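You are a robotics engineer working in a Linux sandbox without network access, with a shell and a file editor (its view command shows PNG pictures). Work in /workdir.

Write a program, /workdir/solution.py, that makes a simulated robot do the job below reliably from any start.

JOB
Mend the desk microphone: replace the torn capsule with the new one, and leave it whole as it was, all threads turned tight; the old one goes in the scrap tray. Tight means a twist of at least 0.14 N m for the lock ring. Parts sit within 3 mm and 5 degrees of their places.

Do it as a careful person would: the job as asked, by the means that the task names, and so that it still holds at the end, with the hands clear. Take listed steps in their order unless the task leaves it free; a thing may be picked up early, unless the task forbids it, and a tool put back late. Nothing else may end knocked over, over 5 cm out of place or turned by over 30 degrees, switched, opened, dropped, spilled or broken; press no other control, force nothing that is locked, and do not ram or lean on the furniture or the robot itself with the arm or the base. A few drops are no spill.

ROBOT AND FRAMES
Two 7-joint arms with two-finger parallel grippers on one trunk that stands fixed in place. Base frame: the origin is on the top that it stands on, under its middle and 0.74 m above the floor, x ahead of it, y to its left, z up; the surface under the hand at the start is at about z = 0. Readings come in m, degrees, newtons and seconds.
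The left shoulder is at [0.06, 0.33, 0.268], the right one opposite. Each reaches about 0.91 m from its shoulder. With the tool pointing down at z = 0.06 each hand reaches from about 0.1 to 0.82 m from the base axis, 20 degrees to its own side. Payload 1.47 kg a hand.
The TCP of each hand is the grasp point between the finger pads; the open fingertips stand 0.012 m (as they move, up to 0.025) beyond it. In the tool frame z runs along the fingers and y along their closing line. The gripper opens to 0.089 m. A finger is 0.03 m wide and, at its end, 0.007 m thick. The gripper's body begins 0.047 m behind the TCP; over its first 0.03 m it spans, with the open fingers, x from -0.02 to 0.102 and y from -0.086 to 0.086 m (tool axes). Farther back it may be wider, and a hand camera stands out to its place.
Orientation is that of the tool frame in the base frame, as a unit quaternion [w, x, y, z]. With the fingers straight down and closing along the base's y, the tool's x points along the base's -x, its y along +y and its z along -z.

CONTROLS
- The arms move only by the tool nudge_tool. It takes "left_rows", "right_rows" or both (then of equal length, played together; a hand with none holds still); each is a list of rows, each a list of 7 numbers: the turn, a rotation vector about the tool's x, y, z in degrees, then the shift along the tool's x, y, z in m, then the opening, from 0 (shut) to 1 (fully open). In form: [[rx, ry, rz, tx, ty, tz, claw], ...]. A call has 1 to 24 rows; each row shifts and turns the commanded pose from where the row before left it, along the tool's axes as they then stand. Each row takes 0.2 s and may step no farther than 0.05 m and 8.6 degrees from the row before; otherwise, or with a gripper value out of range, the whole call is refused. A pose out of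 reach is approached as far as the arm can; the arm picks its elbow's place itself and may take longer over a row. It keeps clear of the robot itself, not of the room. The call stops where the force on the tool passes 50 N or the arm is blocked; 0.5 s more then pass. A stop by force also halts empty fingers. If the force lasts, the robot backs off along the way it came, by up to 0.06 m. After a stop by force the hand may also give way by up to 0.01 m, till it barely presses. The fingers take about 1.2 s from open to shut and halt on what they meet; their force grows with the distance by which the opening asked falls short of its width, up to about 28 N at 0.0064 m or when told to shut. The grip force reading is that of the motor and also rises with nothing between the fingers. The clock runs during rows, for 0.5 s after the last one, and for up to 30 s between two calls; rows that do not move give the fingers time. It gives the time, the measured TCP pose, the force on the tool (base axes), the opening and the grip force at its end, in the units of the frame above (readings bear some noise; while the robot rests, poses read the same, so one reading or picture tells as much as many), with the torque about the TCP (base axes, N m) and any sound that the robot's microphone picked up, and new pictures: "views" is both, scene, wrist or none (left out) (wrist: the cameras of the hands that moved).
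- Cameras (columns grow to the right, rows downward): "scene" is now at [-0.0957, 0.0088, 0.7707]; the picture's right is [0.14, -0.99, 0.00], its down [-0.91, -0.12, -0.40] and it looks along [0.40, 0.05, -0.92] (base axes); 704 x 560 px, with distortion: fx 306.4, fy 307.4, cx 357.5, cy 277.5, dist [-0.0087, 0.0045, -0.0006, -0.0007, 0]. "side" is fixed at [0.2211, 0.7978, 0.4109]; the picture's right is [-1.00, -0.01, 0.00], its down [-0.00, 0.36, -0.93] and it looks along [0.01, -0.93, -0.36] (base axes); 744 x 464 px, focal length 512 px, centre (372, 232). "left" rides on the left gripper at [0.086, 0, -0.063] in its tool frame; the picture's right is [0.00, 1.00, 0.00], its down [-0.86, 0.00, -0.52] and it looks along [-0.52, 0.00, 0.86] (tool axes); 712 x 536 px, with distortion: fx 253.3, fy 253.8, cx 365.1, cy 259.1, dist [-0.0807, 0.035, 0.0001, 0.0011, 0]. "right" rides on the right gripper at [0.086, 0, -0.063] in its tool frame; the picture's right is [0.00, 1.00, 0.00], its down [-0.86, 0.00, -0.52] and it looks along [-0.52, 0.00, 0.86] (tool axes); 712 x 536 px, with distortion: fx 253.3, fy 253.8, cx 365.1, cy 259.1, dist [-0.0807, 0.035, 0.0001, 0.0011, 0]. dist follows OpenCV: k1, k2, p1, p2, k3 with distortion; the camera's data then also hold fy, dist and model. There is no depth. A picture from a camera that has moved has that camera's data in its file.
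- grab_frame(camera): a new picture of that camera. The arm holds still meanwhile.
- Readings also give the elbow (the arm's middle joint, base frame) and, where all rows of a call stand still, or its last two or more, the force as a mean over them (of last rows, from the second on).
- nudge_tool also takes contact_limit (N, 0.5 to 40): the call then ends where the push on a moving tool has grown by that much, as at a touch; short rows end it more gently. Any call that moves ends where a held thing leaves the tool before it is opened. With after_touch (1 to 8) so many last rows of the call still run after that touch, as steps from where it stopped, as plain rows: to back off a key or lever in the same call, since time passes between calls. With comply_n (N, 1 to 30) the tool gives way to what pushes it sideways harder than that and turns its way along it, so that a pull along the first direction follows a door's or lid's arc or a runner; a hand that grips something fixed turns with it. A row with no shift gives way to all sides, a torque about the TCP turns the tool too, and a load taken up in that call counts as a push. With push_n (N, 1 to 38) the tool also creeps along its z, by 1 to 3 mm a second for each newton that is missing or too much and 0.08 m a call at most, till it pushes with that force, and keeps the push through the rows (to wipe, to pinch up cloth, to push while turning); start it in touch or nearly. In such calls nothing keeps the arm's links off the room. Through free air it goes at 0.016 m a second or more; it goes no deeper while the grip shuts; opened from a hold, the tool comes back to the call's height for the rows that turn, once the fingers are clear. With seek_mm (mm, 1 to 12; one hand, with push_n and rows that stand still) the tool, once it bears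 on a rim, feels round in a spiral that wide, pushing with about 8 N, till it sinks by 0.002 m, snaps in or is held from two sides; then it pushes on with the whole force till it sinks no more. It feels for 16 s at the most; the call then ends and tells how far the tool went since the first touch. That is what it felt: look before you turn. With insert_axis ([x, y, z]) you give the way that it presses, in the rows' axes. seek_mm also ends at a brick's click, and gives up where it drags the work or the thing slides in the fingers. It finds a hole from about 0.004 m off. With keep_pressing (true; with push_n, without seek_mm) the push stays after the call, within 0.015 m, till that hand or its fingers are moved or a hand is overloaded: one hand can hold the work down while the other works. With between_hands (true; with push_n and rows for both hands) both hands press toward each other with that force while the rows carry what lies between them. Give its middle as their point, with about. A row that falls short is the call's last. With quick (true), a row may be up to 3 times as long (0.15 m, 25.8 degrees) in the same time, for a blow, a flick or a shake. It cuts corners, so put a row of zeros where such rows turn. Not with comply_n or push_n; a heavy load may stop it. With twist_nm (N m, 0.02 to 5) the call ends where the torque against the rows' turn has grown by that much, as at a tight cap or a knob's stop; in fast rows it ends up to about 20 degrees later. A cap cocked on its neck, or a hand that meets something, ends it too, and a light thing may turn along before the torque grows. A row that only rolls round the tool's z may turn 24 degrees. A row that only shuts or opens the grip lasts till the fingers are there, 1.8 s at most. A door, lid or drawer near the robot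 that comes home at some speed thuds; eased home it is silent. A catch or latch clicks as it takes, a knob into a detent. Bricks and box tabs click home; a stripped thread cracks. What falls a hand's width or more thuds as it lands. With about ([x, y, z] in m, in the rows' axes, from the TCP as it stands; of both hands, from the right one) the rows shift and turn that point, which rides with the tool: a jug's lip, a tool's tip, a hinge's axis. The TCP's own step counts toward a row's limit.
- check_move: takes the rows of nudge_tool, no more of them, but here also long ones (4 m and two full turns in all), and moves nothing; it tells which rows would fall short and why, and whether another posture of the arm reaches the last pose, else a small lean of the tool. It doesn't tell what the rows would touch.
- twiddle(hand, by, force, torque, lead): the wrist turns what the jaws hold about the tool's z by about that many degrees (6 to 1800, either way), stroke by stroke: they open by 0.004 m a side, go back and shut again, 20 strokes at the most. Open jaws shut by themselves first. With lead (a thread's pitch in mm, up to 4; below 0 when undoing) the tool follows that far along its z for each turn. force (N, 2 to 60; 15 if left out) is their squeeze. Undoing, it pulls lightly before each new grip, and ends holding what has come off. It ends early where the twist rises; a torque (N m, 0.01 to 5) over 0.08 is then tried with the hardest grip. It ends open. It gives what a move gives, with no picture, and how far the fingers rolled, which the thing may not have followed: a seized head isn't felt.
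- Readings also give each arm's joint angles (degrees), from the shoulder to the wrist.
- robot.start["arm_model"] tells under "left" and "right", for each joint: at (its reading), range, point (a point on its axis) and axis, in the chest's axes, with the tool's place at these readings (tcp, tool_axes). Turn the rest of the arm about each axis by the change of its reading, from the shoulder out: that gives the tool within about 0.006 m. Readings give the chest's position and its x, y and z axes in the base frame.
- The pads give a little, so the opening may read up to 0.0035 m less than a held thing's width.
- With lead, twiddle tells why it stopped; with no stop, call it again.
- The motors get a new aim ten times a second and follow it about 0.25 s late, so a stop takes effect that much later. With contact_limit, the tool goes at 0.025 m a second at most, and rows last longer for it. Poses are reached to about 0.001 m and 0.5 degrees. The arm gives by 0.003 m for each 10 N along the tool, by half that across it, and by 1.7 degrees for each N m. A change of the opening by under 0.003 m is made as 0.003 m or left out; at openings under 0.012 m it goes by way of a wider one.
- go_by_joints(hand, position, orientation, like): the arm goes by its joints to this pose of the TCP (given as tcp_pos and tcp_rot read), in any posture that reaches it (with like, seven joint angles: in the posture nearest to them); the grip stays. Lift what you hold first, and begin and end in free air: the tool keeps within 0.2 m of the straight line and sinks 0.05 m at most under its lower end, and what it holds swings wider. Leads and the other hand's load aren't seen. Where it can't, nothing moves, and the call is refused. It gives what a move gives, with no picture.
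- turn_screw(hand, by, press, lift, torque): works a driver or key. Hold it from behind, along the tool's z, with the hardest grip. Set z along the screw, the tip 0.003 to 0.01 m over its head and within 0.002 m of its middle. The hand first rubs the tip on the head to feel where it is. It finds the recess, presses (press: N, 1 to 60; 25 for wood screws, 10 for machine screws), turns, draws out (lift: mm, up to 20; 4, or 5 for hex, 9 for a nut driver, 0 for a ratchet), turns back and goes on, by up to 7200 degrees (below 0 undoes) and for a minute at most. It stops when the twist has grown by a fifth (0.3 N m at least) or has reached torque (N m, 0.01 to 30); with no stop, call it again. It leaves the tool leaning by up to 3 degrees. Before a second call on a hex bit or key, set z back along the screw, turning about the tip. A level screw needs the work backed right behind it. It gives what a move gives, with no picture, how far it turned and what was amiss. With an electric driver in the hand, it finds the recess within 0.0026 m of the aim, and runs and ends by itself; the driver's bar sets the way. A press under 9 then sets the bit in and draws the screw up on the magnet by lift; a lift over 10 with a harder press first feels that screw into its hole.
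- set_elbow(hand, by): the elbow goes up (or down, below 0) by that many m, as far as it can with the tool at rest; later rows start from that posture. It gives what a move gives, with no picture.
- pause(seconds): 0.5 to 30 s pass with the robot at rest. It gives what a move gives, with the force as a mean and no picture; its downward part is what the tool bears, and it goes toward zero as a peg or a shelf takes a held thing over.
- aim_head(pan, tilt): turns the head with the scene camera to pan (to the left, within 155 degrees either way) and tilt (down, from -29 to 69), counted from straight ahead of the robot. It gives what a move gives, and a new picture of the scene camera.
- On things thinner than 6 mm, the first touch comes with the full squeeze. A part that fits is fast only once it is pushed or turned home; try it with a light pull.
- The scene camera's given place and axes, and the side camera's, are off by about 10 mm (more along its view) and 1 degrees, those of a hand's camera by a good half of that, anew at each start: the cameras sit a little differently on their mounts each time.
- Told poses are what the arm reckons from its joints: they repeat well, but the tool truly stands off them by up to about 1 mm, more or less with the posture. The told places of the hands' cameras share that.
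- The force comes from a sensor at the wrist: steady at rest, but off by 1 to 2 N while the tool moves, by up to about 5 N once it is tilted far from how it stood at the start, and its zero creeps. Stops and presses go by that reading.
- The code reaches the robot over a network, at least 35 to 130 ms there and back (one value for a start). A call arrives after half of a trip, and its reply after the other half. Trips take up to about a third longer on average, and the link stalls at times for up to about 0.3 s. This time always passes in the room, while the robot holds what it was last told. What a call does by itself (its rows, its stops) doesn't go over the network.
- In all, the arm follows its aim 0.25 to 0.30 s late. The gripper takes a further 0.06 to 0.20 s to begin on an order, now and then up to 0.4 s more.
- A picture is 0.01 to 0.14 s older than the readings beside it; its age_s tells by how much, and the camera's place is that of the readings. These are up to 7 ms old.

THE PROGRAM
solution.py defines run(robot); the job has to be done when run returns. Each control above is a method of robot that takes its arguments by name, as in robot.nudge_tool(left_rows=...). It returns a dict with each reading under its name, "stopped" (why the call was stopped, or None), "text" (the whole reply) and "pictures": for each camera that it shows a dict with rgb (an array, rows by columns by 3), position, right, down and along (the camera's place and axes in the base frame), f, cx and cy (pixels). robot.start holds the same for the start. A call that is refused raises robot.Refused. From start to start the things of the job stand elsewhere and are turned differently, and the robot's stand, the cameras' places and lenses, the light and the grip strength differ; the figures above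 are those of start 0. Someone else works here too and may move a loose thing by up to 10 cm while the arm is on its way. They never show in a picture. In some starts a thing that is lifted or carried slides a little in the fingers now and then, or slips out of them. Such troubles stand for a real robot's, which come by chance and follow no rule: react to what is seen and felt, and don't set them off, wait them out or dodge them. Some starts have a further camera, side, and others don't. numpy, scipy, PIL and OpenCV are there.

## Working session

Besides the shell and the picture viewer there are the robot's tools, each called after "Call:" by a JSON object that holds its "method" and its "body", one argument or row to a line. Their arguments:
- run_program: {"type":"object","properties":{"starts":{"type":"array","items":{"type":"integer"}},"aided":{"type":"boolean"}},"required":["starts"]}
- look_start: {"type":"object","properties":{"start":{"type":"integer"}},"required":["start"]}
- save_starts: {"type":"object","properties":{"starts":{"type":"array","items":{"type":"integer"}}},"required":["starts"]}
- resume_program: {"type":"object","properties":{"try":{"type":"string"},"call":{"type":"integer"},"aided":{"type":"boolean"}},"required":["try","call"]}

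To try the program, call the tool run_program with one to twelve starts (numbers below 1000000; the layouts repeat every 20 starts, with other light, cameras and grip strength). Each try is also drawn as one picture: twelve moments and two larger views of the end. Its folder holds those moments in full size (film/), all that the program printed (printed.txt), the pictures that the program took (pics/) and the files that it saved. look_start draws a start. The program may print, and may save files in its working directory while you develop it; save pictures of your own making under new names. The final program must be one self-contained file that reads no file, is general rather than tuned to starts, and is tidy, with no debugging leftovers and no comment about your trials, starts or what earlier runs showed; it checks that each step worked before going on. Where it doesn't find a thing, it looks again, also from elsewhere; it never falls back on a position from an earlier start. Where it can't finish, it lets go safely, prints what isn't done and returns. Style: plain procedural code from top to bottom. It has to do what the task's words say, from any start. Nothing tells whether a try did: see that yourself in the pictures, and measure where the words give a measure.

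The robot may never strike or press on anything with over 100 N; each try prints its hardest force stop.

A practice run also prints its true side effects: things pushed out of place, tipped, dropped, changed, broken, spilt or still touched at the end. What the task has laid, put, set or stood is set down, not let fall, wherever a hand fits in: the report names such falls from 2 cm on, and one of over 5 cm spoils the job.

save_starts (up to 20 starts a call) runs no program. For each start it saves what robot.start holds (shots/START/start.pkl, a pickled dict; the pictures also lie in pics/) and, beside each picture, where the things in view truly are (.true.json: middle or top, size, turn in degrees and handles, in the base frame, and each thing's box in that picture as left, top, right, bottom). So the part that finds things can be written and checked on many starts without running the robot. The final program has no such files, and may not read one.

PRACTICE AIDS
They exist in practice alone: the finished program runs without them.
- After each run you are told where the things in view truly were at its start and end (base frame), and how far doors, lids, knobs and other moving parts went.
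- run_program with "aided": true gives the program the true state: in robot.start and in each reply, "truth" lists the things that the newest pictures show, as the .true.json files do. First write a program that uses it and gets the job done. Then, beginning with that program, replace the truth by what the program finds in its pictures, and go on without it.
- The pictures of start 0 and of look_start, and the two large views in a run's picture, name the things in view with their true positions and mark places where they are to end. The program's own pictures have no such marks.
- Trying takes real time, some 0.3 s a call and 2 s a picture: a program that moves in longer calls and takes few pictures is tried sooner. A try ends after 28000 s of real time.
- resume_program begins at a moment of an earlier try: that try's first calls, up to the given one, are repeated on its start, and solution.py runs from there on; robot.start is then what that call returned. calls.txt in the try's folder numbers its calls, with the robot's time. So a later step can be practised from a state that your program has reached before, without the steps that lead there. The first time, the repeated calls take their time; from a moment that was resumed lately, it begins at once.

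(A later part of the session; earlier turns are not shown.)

View /workdir/my/scenes.png

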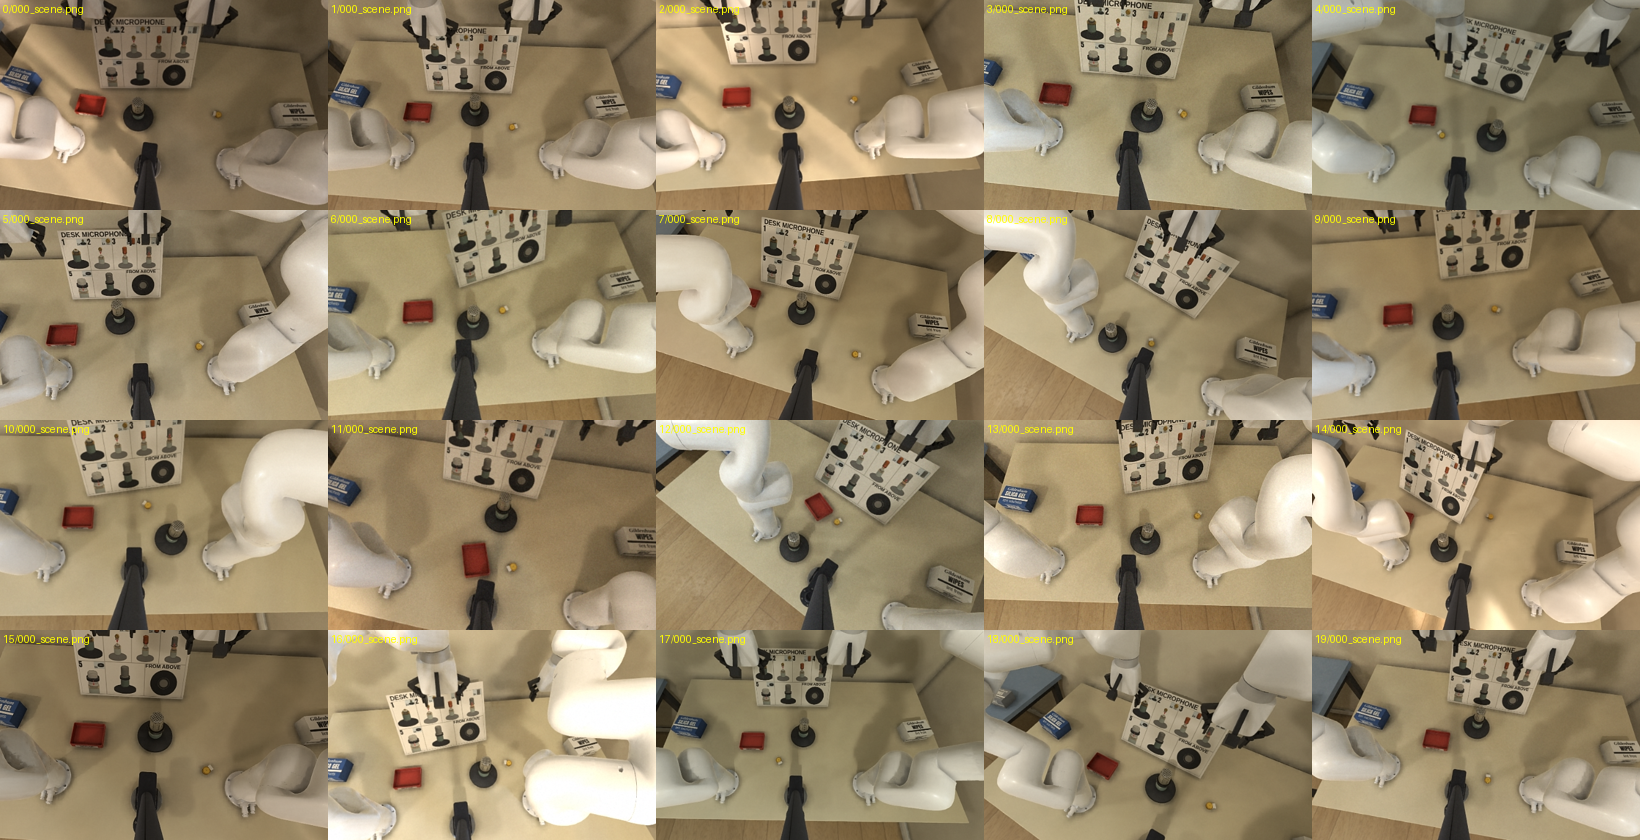

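```bash
cd /workdir && grep -l twiddle runs/*/calls.txt; for r in runs/0*; do echo "$r $(wc -l < $r/printed.txt) $(wc -l < $r/calls.txt)"; done; cut -c1-210 runs/004_start0/printed.txt | head -70
```

```text
runs/003_start0/calls.txt
runs/002_start0 16 19
runs/003_start0 18 10
runs/004_start0 100 80
runs/005_start0 10 83
runs/006_start0 67 117
runs/007_start0 33 147
runs/008_start0 45 184
runs/009_start0 47 220
runs/010_start0 32 216
runs/011_start0 103 299
runs/012_start0 45 252
runs/013_start0 89 321
runs/014_start0 12 330
runs/015_start0 55 349
runs/016_start0 31 344
runs/017_start0 34 353
runs/018_start0 57 391
runs/019_start0 85 459
runs/020_start0 46 499
runs/021_start0 79 67
[16.8] move err=[ 0.1 -0.3 -0.3] ang=0.19 right p=[0.2061 0.0657 0.1067] F=[0.0, 0.0, 0.1] T=[-0.02, -0.01, -0.02] op=0.0708 gf=0.1 q=[45.2, 1.9, 24.6, 136.9, -1.4, 41.4, 60.8] stop=None
[18.5] grip right p=[0.2061 0.0662 0.1074] F=[0.0, 0.1, 0.2] T=[-0.02, 0.0, -0.02] op=0.0568 gf=26.7 q=[45.2, 1.9, 24.6, 136.8, -1.4, 41.5, 60.7] stop=None
[19.3] roll right p=[0.2061 0.0662 0.1074] F=[-0.3, 0.0, 0.2] T=[0.03, 0.0, -0.26] op=0.0568 gf=26.9 q=[45.2, 1.9, 24.7, 136.8, -1.4, 41.5, 59.7] stop=None
[20.1] roll right p=[0.2061 0.0662 0.1074] F=[-0.2, 0.2, 0.0] T=[-0.02, 0.0, -0.23] op=0.0568 gf=27.6 q=[45.1, 1.9, 24.7, 136.8, -1.4, 41.5, 58.6] stop=None
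[21.0] roll right p=[0.2061 0.0662 0.1074] F=[-0.2, 0.1, 0.0] T=[0.02, 0.01, -0.24] op=0.0568 gf=27.2 q=[45.1, 1.9, 24.8, 136.8, -1.4, 41.5, 56.7] stop=None
[21.8] roll right p=[0.2061 0.0662 0.1074] F=[-0.2, 0.2, -0.1] T=[-0.01, 0.0, -0.24] op=0.0568 gf=27.5 q=[45.0, 1.9, 24.8, 136.8, -1.4, 41.5, 55.2] stop=None
[22.6] roll right p=[0.2061 0.0662 0.1074] F=[-0.4, 0.2, -0.1] T=[0.0, -0.04, -0.22] op=0.0568 gf=27.2 q=[45.0, 1.9, 24.8, 136.8, -1.4, 41.5, 53.8] stop=None
[23.4] roll right p=[0.2061 0.0662 0.1074] F=[-0.3, 0.2, 0.0] T=[-0.01, -0.02, -0.22] op=0.0568 gf=27.5 q=[44.9, 1.9, 24.9, 136.8, -1.4, 41.5, 52.2] stop=None
     microphone body [0.206, 0.066, 0.053] size [0.132, 0.132, 0.106] yaw -37.0 tilt 0 [0.0, 0.106] {}
     mesh grille [0.206, 0.066, 0.119] size [0.049, 0.049, 0.066] yaw -37.0 tilt 0 [0.086, 0.152] {}
     new capsule [0.264, -0.273, 0.007] size [0.028, 0.014, 0.038] yaw -11.0 tilt 92 [-0.001, 0.014] {}
     lock ring [0.206, 0.066, 0.085] size [0.057, 0.057, 0.016] yaw -28.0 tilt 0 [0.077, 0.093] {}
[24.9] roll right p=[0.2058 0.0664 0.1076] F=[-0.1, 2.3, 0.1] T=[0.03, 0.0, -0.04] op=0.0568 gf=27.4 q=[43.3, 1.7, 26.6, 137.0, -1.3, 41.2, -8.2] stop=None
[26.3] roll right p=[0.2056 0.0663 0.1078] F=[-0.4, 0.6, 0.3] T=[0.01, -0.03, -0.02] op=0.0568 gf=27.3 q=[41.7, 1.7, 28.1, 137.0, -1.1, 41.2, -68.7] stop=None
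     microphone body [0.206, 0.066, 0.053] size [0.132, 0.132, 0.106] yaw -37.0 tilt 0 [0.0, 0.106] {}
     mesh grille [0.206, 0.066, 0.119] size [0.049, 0.049, 0.066] yaw -37.0 tilt 0 [0.086, 0.152] {}
     new capsule [0.264, -0.273, 0.007] size [0.028, 0.014, 0.038] yaw -11.0 tilt 92 [-0.001, 0.014] {}
     lock ring [0.206, 0.066, 0.085] size [0.057, 0.057, 0.016] yaw 92.0 tilt 0 [0.077, 0.093] {}
[27.6] grip right p=[0.2068 0.0662 0.1086] F=[0.1, -0.1, 0.0] T=[0.01, 0.02, -0.01] op=0.0713 gf=0.0 q=[41.7, 1.7, 28.0, 136.9, -1.1, 41.4, -68.8] stop=None
[29.8] move err=[-0.9 -0.6 -0.3] ang=0.35 right p=[0.2051 0.0654 0.1067] F=[-0.1, 0.0, -0.3] T=[-0.02, 0.0, -0.01] op=0.0713 gf=0.1 q=[43.5, 1.8, 26.4, 137.0, -1.5, 41.4, 61.4] stop=None
[32.0] grip right p=[0.205  0.0662 0.1071] F=[-0.1, -0.1, 0.1] T=[0.01, -0.03, 0.0] op=0.0563 gf=27.4 q=[43.5, 1.8, 26.4, 136.9, -1.5, 41.4, 61.4] stop=None
[32.8] pull right p=[0.205  0.0662 0.1071] F=[0.4, 1.0, -2.6] T=[0.03, -0.04, 0.0] op=0.0563 gf=27.2 q=[43.5, 1.8, 26.5, 136.9, -1.5, 41.4, 61.4] stop=None
[33.6] back right p=[0.205  0.0662 0.1071] F=[-0.2, -0.3, -0.1] T=[-0.02, -0.02, -0.01] op=0.0563 gf=26.9 q=[43.5, 1.8, 26.5, 136.9, -1.5, 41.4, 61.4] stop=None
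[35.0] roll right p=[0.2055 0.0653 0.1073] F=[0.5, -0.6, -0.1] T=[0.02, 0.02, -0.03] op=0.0563 gf=27.1 q=[41.9, 1.7, 28.0, 137.0, -1.5, 41.4, 1.3] stop=None
[36.4] roll right p=[0.2063 0.0656 0.1073] F=[2.4, 0.2, -0.4] T=[0.02, 0.01, -0.03] op=0.0563 gf=27.0 q=[40.4, 1.9, 29.5, 136.9, -2.1, 41.6, -58.4] stop=None
     microphone body [0.206, 0.066, 0.053] size [0.132, 0.132, 0.106] yaw -37.0 tilt 0 [0.0, 0.106] {}
     mesh grille [0.206, 0.066, 0.119] size [0.049, 0.049, 0.066] yaw -37.0 tilt 0 [0.086, 0.152] {}
     new capsule [0.264, -0.273, 0.007] size [0.028, 0.014, 0.038] yaw -11.0 tilt 92 [-0.001, 0.014] {}
     lock ring [0.206, 0.066, 0.086] size [0.057, 0.057, 0.016] yaw -148.0 tilt 0 [0.078, 0.094] {}
[37.7] grip right p=[0.2051 0.0656 0.1074] F=[-0.2, -0.1, 0.0] T=[0.01, -0.04, -0.01] op=0.0708 gf=0.0 q=[40.4, 1.9, 29.6, 136.9, -2.0, 41.6, -58.2] stop=None
[39.5] move err=[ 0.6  0.5 -0.3] ang=0.21 right p=[0.2066 0.0665 0.1077] F=[-0.1, -0.1, 0.0] T=[0.01, -0.01, -0.01] op=0.0708 gf=0.0 q=[42.2, 1.9, 27.5, 136.7, -1.1, 41.5, 60.7] stop=None
[41.5] grip right p=[0.2064 0.0663 0.1079] F=[-0.1, -0.1, 0.3] T=[0.01, -0.02, 0.0] op=0.0568 gf=27.0 q=[42.2, 1.9, 27.5, 136.7, -1.1, 41.7, 60.6] stop=None
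[42.3] pull right p=[0.2064 0.0663 0.1079] F=[0.9, 2.3, -4.9] T=[0.03, -0.03, -0.01] op=0.0568 gf=27.0 q=[42.2, 1.9, 27.5, 136.7, -1.1, 41.7, 60.6] stop=None
[43.1] back right p=[0.2064 0.0663 0.1079] F=[-0.3, -0.3, 0.0] T=[-0.03, -0.01, -0.01] op=0.0568 gf=27.0 q=[42.2, 1.9, 27.5, 136.7, -1.1, 41.7, 60.7] stop=None
[44.5] roll right p=[0.2061 0.0666 0.1082] F=[-0.8, 0.1, 0.1] T=[0.02, -0.01, 0.02] op=0.0568 gf=27.0 q=[40.6, 2.0, 29.2, 136.5, -1.5, 41.8, 1.0] stop=None
[45.9] roll right p=[0.2054 0.0666 0.1085] F=[-2.7, 0.7, -0.3] T=[0.01, -0.04, -0.04] op=0.0568 gf=26.9 q=[39.2, 1.9, 30.8, 136.7, -1.6, 41.7, -59.1] stop=None
     microphone body [0.206, 0.066, 0.053] size [0.132, 0.132, 0.106] yaw -37.0 tilt 0 [0.0, 0.106] {}
     mesh grille [0.206, 0.066, 0.119] size [0.049, 0.049, 0.066] yaw -37.0 tilt 0 [0.086, 0.152] {}
     new capsule [0.264, -0.273, 0.007] size [0.028, 0.014, 0.038] yaw -11.0 tilt 92 [-0.001, 0.014] {}
     lock ring [0.206, 0.066, 0.086] size [0.057, 0.057, 0.016] yaw -28.0 tilt 0 [0.078, 0.094] {}
[47.2] grip right p=[0.2064 0.0668 0.1092] F=[-0.1, 0.0, 0.0] T=[0.01, -0.01, -0.01] op=0.0713 gf=0.0 q=[39.1, 1.8, 30.7, 136.6, -1.5, 41.8, -59.2] stop=None
[49.2] move err=[-0.2 -0.1 -0.1] ang=0.29 right p=[0.2058 0.0659 0.1079] F=[0.0, -0.1, -0.3] T=[0.02, 0.0, -0.01] op=0.0713 gf=0.1 q=[41.1, 1.8, 28.7, 136.9, -1.1, 41.5, 60.8] stop=None
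[51.1] grip right p=[0.2056 0.066  0.1079] F=[-0.5, 2.9, -0.2] T=[-0.07, -0.07, -0.02] op=0.0563 gf=26.7 q=[41.1, 1.7, 28.7, 136.9, -1.1, 41.4, 60.9] stop=None
[52.0] pull right p=[0.2056 0.066  0.108 ] F=[0.3, 4.9, -2.8] T=[-0.06, -0.05, 0.0] op=0.0563 gf=27.2 q=[41.1, 1.8, 28.7, 136.9, -1.2, 41.5, 61.0] stop=None
[52.8] back right p=[0.2056 0.066  0.108 ] F=[-0.2, 3.7, -0.2] T=[-0.15, -0.08, 0.01] op=0.0563 gf=27.9 q=[41.1, 1.8, 28.7, 136.8, -1.3, 41.6, 61.1] stop=None
[54.2] roll right p=[0.2057 0.0658 0.1082] F=[0.0, 0.3, 0.0] T=[0.0, -0.24, -0.02] op=0.0563 gf=28.0 q=[39.7, 1.6, 30.1, 137.0, -1.3, 41.3, 1.0] stop=None
[55.6] roll right p=[0.2059 0.0659 0.1083] F=[-0.1, 0.2, 0.3] T=[-0.03, 0.0, -0.03] op=0.0563 gf=27.8 q=[38.2, 1.6, 31.5, 137.0, -1.2, 41.3, -59.2] stop=None
     microphone body [0.206, 0.066, 0.053] size [0.132, 0.132, 0.106] yaw -37.0 tilt 0 [0.0, 0.106] {}
     mesh grille [0.206, 0.066, 0.119] size [0.049, 0.049, 0.066] yaw -37.0 tilt 0 [0.086, 0.152] {}
     new capsule [0.264, -0.273, 0.007] size [0.028, 0.014, 0.038] yaw -11.0 tilt 92 [-0.001, 0.014] {}
     lock ring [0.206, 0.066, 0.086] size [0.057, 0.057, 0.016] yaw 93.0 tilt 0 [0.078, 0.094] {}
[56.9] grip right p=[0.2059 0.0659 0.1083] F=[-0.1, -0.2, 0.1] T=[0.02, -0.01, -0.01] op=0.0708 gf=0.1 q=[38.2, 1.7, 31.5, 137.0, -1.2, 41.3, -59.2] stop=None
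[58.7] move err=[ 0.  -0.6 -0.1] ang=0.42 right p=[0.206  0.0654 0.1079] F=[-0.1, -0.2, 0.1] T=[0.02, 0.0, 0.01] op=0.0708 gf=0.0 q=[40.2, 1.9, 29.4, 136.7, -0.9, 41.8, 60.6] stop=None
[60.6] grip right p=[0.2059 0.0661 0.1083] F=[-0.3, 3.1, 0.1] T=[-0.07, -0.02, -0.01] op=0.0563 gf=27.3 q=[40.2, 1.9, 29.5, 136.7, -0.9, 41.8, 60.5] stop=None
[61.5] pull right p=[0.2059 0.066  0.1083] F=[0.2, 4.0, -2.5] T=[-0.02, -0.05, -0.01] op=0.0563 gf=26.8 q=[40.2, 1.9, 29.5, 136.7, -0.9, 41.8, 60.5] stop=None
[62.3] back right p=[0.2059 0.0661 0.1083] F=[-0.4, 3.2, -0.1] T=[-0.08, -0.05, -0.01] op=0.0563 gf=26.7 q=[40.2, 1.9, 29.5, 136.7, -0.9, 41.8, 60.5] stop=None
[63.7] roll right p=[0.2058 0.0661 0.1084] F=[-0.6, 2.8, -0.4] T=[0.05, -0.02, -0.02] op=0.0563 gf=27.0 q=[38.9, 1.9, 31.0, 136.7, -1.5, 41.8, 1.2] stop=None
[65.1] roll right p=[0.2058 0.0659 0.1086] F=[-0.6, 2.7, -0.1] T=[0.12, -0.17, -0.02] op=0.0563 gf=27.2 q=[37.3, 1.7, 32.4, 137.0, -1.1, 41.4, -59.6] stop=None
     microphone body [0.206, 0.066, 0.053] size [0.132, 0.132, 0.106] yaw -37.0 tilt 0 [0.0, 0.106] {}
     mesh grille [0.206, 0.066, 0.119] size [0.049, 0.049, 0.066] yaw -37.0 tilt 0 [0.086, 0.152] {}
     new capsule [0.264, -0.273, 0.007] size [0.028, 0.014, 0.038] yaw -11.0 tilt 92 [-0.001, 0.014] {}
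     lock ring [0.206, 0.066, 0.087] size [0.057, 0.057, 0.016] yaw -147.0 tilt 0 [0.079, 0.095] {}
[66.4] grip right p=[0.2057 0.0652 0.1084] F=[-0.2, -0.1, 0.0] T=[0.0, -0.02, -0.02] op=0.0708 gf=0.1 q=[37.4, 1.8, 32.4, 136.7, -1.5, 42.0, -59.2] stop=None
[68.5] move err=[-0.1  0.5 -0.1] ang=0.33 right p=[0.2059 0.0665 0.1089] F=[-0.2, 0.0, -0.1] T=[0.01, -0.02, -0.01] op=0.0708 gf=0.1 q=[39.5, 1.9, 30.2, 136.5, -1.1, 42.0, 60.8] stop=None
[70.4] grip right p=[0.206  0.0662 0.1091] F=[-0.3, -0.3, 0.2] T=[0.03, -0.03, 0.0] op=0.0568 gf=27.2 q=[39.5, 1.8, 30.2, 136.5, -1.0, 42.1, 60.8] stop=None
[71.2] pull right p=[0.206  0.0662 0.1091] F=[0.8, 2.4, -5.1] T=[0.03, -0.06, -0.01] op=0.0568 gf=27.0 q=[39.5, 1.8, 30.2, 136.5, -1.0, 42.0, 60.8] stop=None
[72.1] back right p=[0.206  0.0662 0.1091] F=[-0.2, -0.5, -0.3] T=[0.01, -0.01, -0.02] op=0.0568 gf=26.9 q=[39.5, 1.8, 30.2, 136.5, -1.0, 42.1, 60.8] stop=None
[73.5] roll right p=[0.2058 0.0663 0.1093] F=[-0.3, -0.1, -0.1] T=[-0.02, -0.03, 0.02] op=0.0568 gf=27.0 q=[38.2, 1.7, 31.6, 136.8, -1.4, 41.7, 0.9] stop=None
[75.7] roll right p=[0.2057 0.0663 0.1094] F=[-2.4, 0.9, -2.1] T=[0.05, -0.05, 0.02] op=0.0568 gf=27.0 q=[36.9, 1.7, 33.0, 136.7, -1.5, 41.8, -58.9] stop=None
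     microphone body [0.206, 0.066, 0.053] size [0.132, 0.132, 0.106] yaw -37.0 tilt 0 [0.0, 0.106] {}
```

```bash
cd /workdir && cut -c1-260 runs/003_start0/printed.txt; cut -c1-200 runs/003_start0/calls.txt; echo; cut -c1-190 runs/021_start0/printed.txt | tail -60
```

```text
[2.0] move err=[-0.3  0.1  0.1] ang=0.40 left p=[0.2997 0.4501 0.3501] F=[-0.2, -0.2, 0.1] T=[0.04, -0.05, 0.0] op=0.0889 gf=0.1 q=[49.6, -64.5, -37.0, 127.9, -34.6, 107.6, -140.6] stop=None
[5.0] move err=[-0.6 -0.2  0.2] ang=0.30 right p=[ 0.2694 -0.1002  0.3002] F=[0.1, 0.0, -0.1] T=[0.0, 0.01, -0.02] op=0.0889 gf=0.0 q=[39.3, -33.3, 6.5, 135.0, 3.4, 78.3, -45.8] stop=None
[7.6] move err=[0.9 0.1 0.6] ang=0.27 right p=[0.2069 0.0661 0.2006] F=[-0.2, 0.0, 0.0] T=[-0.01, -0.03, -0.02] op=0.0889 gf=0.0 q=[44.5, -7.9, 24.3, 129.5, 4.1, 57.7, -23.6] stop=None
[12.4] move err=[ 0.3  0.6 35.9] ang=0.48 right p=[0.2063 0.0666 0.1059] F=[-0.4, -0.3, 1.0] T=[0.0, -0.01, 0.01] op=0.0708 gf=0.1 q=[44.3, 2.1, 25.5, 137.0, -1.6, 41.0, -19.4] stop=stopped in row 6 (right hand): the force on the tool changed by as much as was
    TEXT: right joints allow a turn about the tool's z of: [190.0, -150.0] | stopped in row 6 (right hand): the force on the tool changed by as much as was asked; the commanded pose now lies on the row's line, as far along as the tool got
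    KEYS: {'stopped': "stopped in row 6 (right hand): the force on the tool changed by as much as was asked; the commanded pose now lies on the row's line, as far along as the tool got", "right joints allow a turn about the tool's z of": [190.0, -150.0], 'stop
     microphone body [0.206, 0.066, 0.053] size [0.132, 0.132, 0.106] yaw -37.0 tilt 0 [0.0, 0.106] {}
     mesh grille [0.206, 0.066, 0.119] size [0.049, 0.049, 0.066] yaw -37.0 tilt 0 [0.086, 0.152] {}
     new capsule [0.264, -0.273, 0.007] size [0.028, 0.014, 0.038] yaw -11.0 tilt 92 [-0.001, 0.014] {}
     lock ring [0.206, 0.066, 0.085] size [0.057, 0.057, 0.016] yaw -37.0 tilt 0 [0.077, 0.093] {}
[14.2] move err=[-0.9  0.2 -1. ] ang=0.36 right p=[0.2051 0.0662 0.1079] F=[-0.2, 0.0, 0.0] T=[0.0, -0.03, 0.0] op=0.0708 gf=0.0 q=[44.3, 1.8, 25.5, 136.8, -0.8, 41.7, -19.5] stop=None
    TEXT: fingers rolled: -180.0 | strokes: 3
    KEYS: {'stopped': None, 'fingers rolled': -180.0, 'strokes': 3}
[36.8]  right p=[0.2061 0.066  0.1088] F=[-0.2, -0.1, 0.0] T=[0.01, -0.03, -0.01] op=0.0704 gf=0.1 q=[41.8, 1.8, 27.8, 136.6, -0.6, 42.0, -19.5] stop=None
     microphone body [0.206, 0.066, 0.053] size [0.132, 0.132, 0.106] yaw -37.0 tilt 0 [0.0, 0.106] {}
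     mesh grille [0.206, 0.066, 0.119] size [0.049, 0.049, 0.066] yaw -37.0 tilt 0 [0.086, 0.152] {}
     new capsule [0.264, -0.273, 0.007] size [0.028, 0.014, 0.038] yaw -11.0 tilt 92 [-0.001, 0.014] {}
     lock ring [0.206, 0.066, 0.086] size [0.057, 0.057, 0.016] yaw 143.0 tilt 0 [0.078, 0.094] {}
1 2.0 s nudge_tool
2 5.0 s nudge_tool
3 7.6 s nudge_tool
4 12.4 s nudge_tool
5 12.5 s grab_frame
6 12.6 s grab_frame
7 14.2 s nudge_tool
8 36.8 s twiddle
9 36.9 s grab_frame
10 37.0 s grab_frame

[13.4] gbj l p=[0.2957 0.2199 0.5997] e=[-0.  -0.2 -0.3] a=0.4 F=[-0.2, 0.1, 0.1] T=[-0.01, -0.03, 0.0] op=0.0889 gf=0.1 [23.9, -15.0, 0.9, 64.3, -0.1, 130.7, -0.4]  
plan [ 24.9737 -14.9598  -0.0001  64.2182   0.0004 130.7348  -0.0321]
[15.2] gbj r p=[ 0.2952 -0.2198  0.5997] e=[-0.5  0.3 -0.3] a=0.2 F=[0.0, -0.4, -0.1] T=[0.06, -0.01, -0.01] op=0.0889 gf=0.0 [23.8, -15.2, 0.8, 64.6, 0.2, 130.5, -0.1]  
plan [  0.0061 -14.9464  -0.      64.1891   0.0071 130.7507   0.0113]
[16.6] gbj l p=[0.3197 0.3306 0.6002] e=[-0.4  0.6  0.2] a=0.1 F=[-0.3, -0.4, 0.4] T=[0.06, -0.05, 0.01] op=0.0889 gf=0.2 [0.6, -14.9, -0.4, 64.1, -0.2, 130.9, 0.1]  
[18.6] gbj r p=[0.2499 0.0006 0.2996] e=[-0.1  0.6 -0.4] a=0.3 F=[-0.2, -0.5, -0.1] T=[0.07, -0.03, 0.0] op=0.0889 gf=0.1 [58.4, -18.7, 1.6, 124.0, 0.4, 75.0, -0.2]  
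[0.2496 0.0009 0.2994]
probe [0.25, 0, 0.03] -> [0.0, 0, 0.03] yaw 180 (array([0.071, 0.   , 0.03 ]), "the arm would meet the robot's body")
probe [0.25, 0, 0.03] -> [0.0, 0, 0.03] yaw 270 (array([0.118, 0.   , 0.03 ]), "the arm would meet the robot's body")
probe [0.25, 0, 0.03] -> [0.0, 0, 0.03] yaw 360 (array([0.124, 0.   , 0.03 ]), "the arm would meet the robot's body")
probe [0.25, 0.18, 0.03] -> [-0.05, 0.18, 0.03] yaw 180 (array([0.121, 0.18 , 0.03 ]), 'the arm would meet the other arm')
probe [0.25, 0.1, 0.03] -> [-0.05, 0.1, 0.03] yaw 180 (array([0.042, 0.1  , 0.03 ]), "the arm would meet the robot's body")
probe [0.3, 0.33, 0.03] -> [0.06, 0.33, 0.03] yaw 180 right hand would fall short: row 3, 4, 5 (row 3: the arm is stretched; short by 0.04 m and 8.0 degrees; no clear posture reaches the las
probe [0.25, 0.18, 0.03] -> [-0.05, 0.18, 0.03] yaw 270 (array([0.126, 0.18 , 0.03 ]), 'the arm would meet the other arm')
probe [0.25, 0.1, 0.03] -> [-0.05, 0.1, 0.03] yaw 270 (array([-0.03,  0.1 ,  0.03]), "the arm would meet the robot's body")
probe [0.3, 0.33, 0.03] -> [0.06, 0.33, 0.03] yaw 270 right hand would fall short: row 3, 4, 5 (row 3: the arm is stretched; short by 0.04 m and 3.0 degrees; no clear posture reaches the las
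probe [0.25, 0, 0.107] -> [0.0, 0, 0.107] yaw 180 (array([0.051, 0.   , 0.107]), "the arm would meet the robot's body")
probe [0.25, 0, 0.107] -> [0.0, 0, 0.107] yaw 270 (array([0.088, 0.   , 0.107]), "the arm would meet the robot's body")
probe [0.25, 0, 0.107] -> [0.0, 0, 0.107] yaw 360 (array([0.104, 0.   , 0.107]), "the arm would meet the robot's body")
probe [0.25, 0.18, 0.107] -> [-0.05, 0.18, 0.107] yaw 180 (array([0.124, 0.18 , 0.107]), 'the arm would meet the other arm')
probe [0.25, 0.1, 0.107] -> [-0.05, 0.1, 0.107] yaw 180 (array([0.001, 0.1  , 0.107]), "the arm would meet the robot's body")
probe [0.3, 0.33, 0.107] -> [0.06, 0.33, 0.107] yaw 180 right hand would fall short: row 3, 4, 5 (row 3: the arm is stretched; short by 0.04 m and 8.0 degrees; no clear posture reaches the l
probe [0.25, 0.18, 0.107] -> [-0.05, 0.18, 0.107] yaw 270 (array([0.128, 0.18 , 0.107]), 'the arm would meet the other arm')
probe [0.25, 0.1, 0.107] -> [-0.05, 0.1, 0.107] yaw 270 (array([-0.03 ,  0.1  ,  0.107]), "the arm would meet the robot's body")
probe [0.3, 0.33, 0.107] -> [0.06, 0.33, 0.107] yaw 270 right hand would fall short: row 3, 4, 5 (row 3: the arm is stretched; short by 0.04 m and 3.0 degrees; no clear posture reaches the l
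probe [0.25, 0, 0.21] -> [0.0, 0, 0.21] yaw 180 (array([0.025, 0.   , 0.21 ]), "the arm would meet the robot's body")
probe [0.25, 0, 0.21] -> [0.0, 0, 0.21] yaw 270 (array([0.06, 0.  , 0.21]), "the arm would meet the robot's body")
probe [0.25, 0, 0.21] -> [0.0, 0, 0.21] yaw 360 (array([0.077, 0.   , 0.21 ]), "the arm would meet the robot's body")
probe [0.25, 0.18, 0.21] -> [-0.05, 0.18, 0.21] yaw 180 (array([0.134, 0.18 , 0.21 ]), 'the arm would meet the other arm')
probe [0.25, 0.1, 0.21] -> [-0.05, 0.1, 0.21] yaw 180 (array([-0.025,  0.1  ,  0.21 ]), "the arm would meet the robot's body")
probe [0.3, 0.33, 0.21] -> [0.06, 0.33, 0.21] yaw 180 right hand would fall short: row 3, 4, 5 (row 3: the arm is stretched; short by 0.04 m and 8.0 degrees; no clear posture reaches the las
probe [0.25, 0.18, 0.21] -> [-0.05, 0.18, 0.21] yaw 270 (array([0.14, 0.18, 0.21]), 'the arm would meet the other arm')
probe [0.25, 0.1, 0.21] -> [-0.05, 0.1, 0.21] yaw 270 (array([0.105, 0.1  , 0.21 ]), 'the arm would meet the other arm')
probe [0.3, 0.33, 0.21] -> [0.06, 0.33, 0.21] yaw 270 right hand would fall short: row 3, 4, 5 (row 3: the arm is stretched; short by 0.04 m and 3.0 degrees; no clear posture reaches the las
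plan [-89.9939 -14.9464  -0.      64.1891   0.0071 130.7507   0.0113]
[23.6] gbj l p=[0.0596 0.5899 0.5996] e=[-0.5 -0.1 -0.4] a=0.3 F=[0.0, -0.3, 0.0] T=[0.05, 0.0, 0.0] op=0.0889 gf=0.1 [-86.8, -15.1, -2.3, 64.4, -0.4, 130.7, 0.7]  
probe [0.13, 0.1, 0.03] -> [0.06, 0.33, 0.03] yaw 180 (array([0.105, 0.184, 0.03 ]), "the arm would meet the robot's body")
probe [0.4, 0.23, 0.03] -> [0.06, 0.33, 0.03] yaw 180 (array([0.23, 0.28, 0.03]), 'the arm would meet the other arm')
probe [0.13, 0.1, 0.03] -> [0.06, 0.33, 0.03] yaw 270 (array([0.109, 0.167, 0.03 ]), "the arm would meet the robot's body")
probe [0.4, 0.23, 0.03] -> [0.06, 0.33, 0.03] yaw 270 (array([0.23, 0.28, 0.03]), 'the arm would meet the other arm')
probe [0.13, 0.1, 0.03] -> [0.06, 0.33, 0.03] yaw 360 (array([0.105, 0.184, 0.03 ]), "the arm would meet the robot's body")
probe [0.4, 0.23, 0.03] -> [0.06, 0.33, 0.03] yaw 360 (array([0.23, 0.28, 0.03]), 'the arm would meet the other arm')
probe [0.25, 0.0, 0.03] -> [0.06, -0.33, 0.03] yaw 240 (array([ 0.154, -0.166,  0.03 ]), "the arm would meet the robot's body")
probe [0.25, 0.0, 0.03] -> [0.06, -0.33, 0.03] yaw 330 (array([ 0.149, -0.175,  0.03 ]), 'joint 4 at its end (1 is at the shoulder)')
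probe [0.13, 0.1, 0.107] -> [0.06, 0.33, 0.107] yaw 180 (array([0.103, 0.189, 0.107]), 'the arm would meet the other arm')
probe [0.4, 0.23, 0.107] -> [0.06, 0.33, 0.107] yaw 180 (array([0.234, 0.279, 0.107]), 'the arm would meet the other arm')
probe [0.13, 0.1, 0.107] -> [0.06, 0.33, 0.107] yaw 270 (array([0.11 , 0.164, 0.107]), 'the arm would meet the other arm')
probe [0.4, 0.23, 0.107] -> [0.06, 0.33, 0.107] yaw 270 (array([0.239, 0.277, 0.107]), 'the arm would meet the other arm')
probe [0.13, 0.1, 0.107] -> [0.06, 0.33, 0.107] yaw 360 (array([0.103, 0.187, 0.107]), 'the arm would meet the other arm')
probe [0.4, 0.23, 0.107] -> [0.06, 0.33, 0.107] yaw 360 (array([0.234, 0.279, 0.107]), 'the arm would meet the other arm')
probe [0.25, 0.0, 0.107] -> [0.06, -0.33, 0.107] yaw 240 (array([ 0.128, -0.212,  0.107]), 'joint 2, 4 at its end (1 is at the shoulder)')
probe [0.25, 0.0, 0.107] -> [0.06, -0.33, 0.107] yaw 330 (array([ 0.136, -0.197,  0.107]), "the arm would meet the robot's body")
probe [0.13, 0.1, 0.21] -> [0.06, 0.33, 0.21] yaw 180 (array([0.108, 0.172, 0.21 ]), 'the arm would meet the other arm')
probe [0.4, 0.23, 0.21] -> [0.06, 0.33, 0.21] yaw 180 (array([0.253, 0.273, 0.21 ]), 'the arm would meet the other arm')
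probe [0.13, 0.1, 0.21] -> [0.06, 0.33, 0.21] yaw 270 (array([0.111, 0.164, 0.21 ]), 'the arm would meet the other arm')
probe [0.4, 0.23, 0.21] -> [0.06, 0.33, 0.21] yaw 270 (array([0.263, 0.27 , 0.21 ]), 'the arm would meet the other arm')
probe [0.13, 0.1, 0.21] -> [0.06, 0.33, 0.21] yaw 360 (array([0.106, 0.179, 0.21 ]), 'the arm would meet the other arm')
probe [0.4, 0.23, 0.21] -> [0.06, 0.33, 0.21] yaw 360 (array([0.288, 0.263, 0.21 ]), 'the arm would meet the other arm')
probe [0.25, 0.0, 0.21] -> [0.06, -0.33, 0.21] yaw 240 (array([ 0.121, -0.223,  0.21 ]), "the arm would meet the robot's body")
probe [0.25, 0.0, 0.21] -> [0.06, -0.33, 0.21] yaw 330 (array([ 0.14, -0.19,  0.21]), "the arm would meet the robot's body")
```

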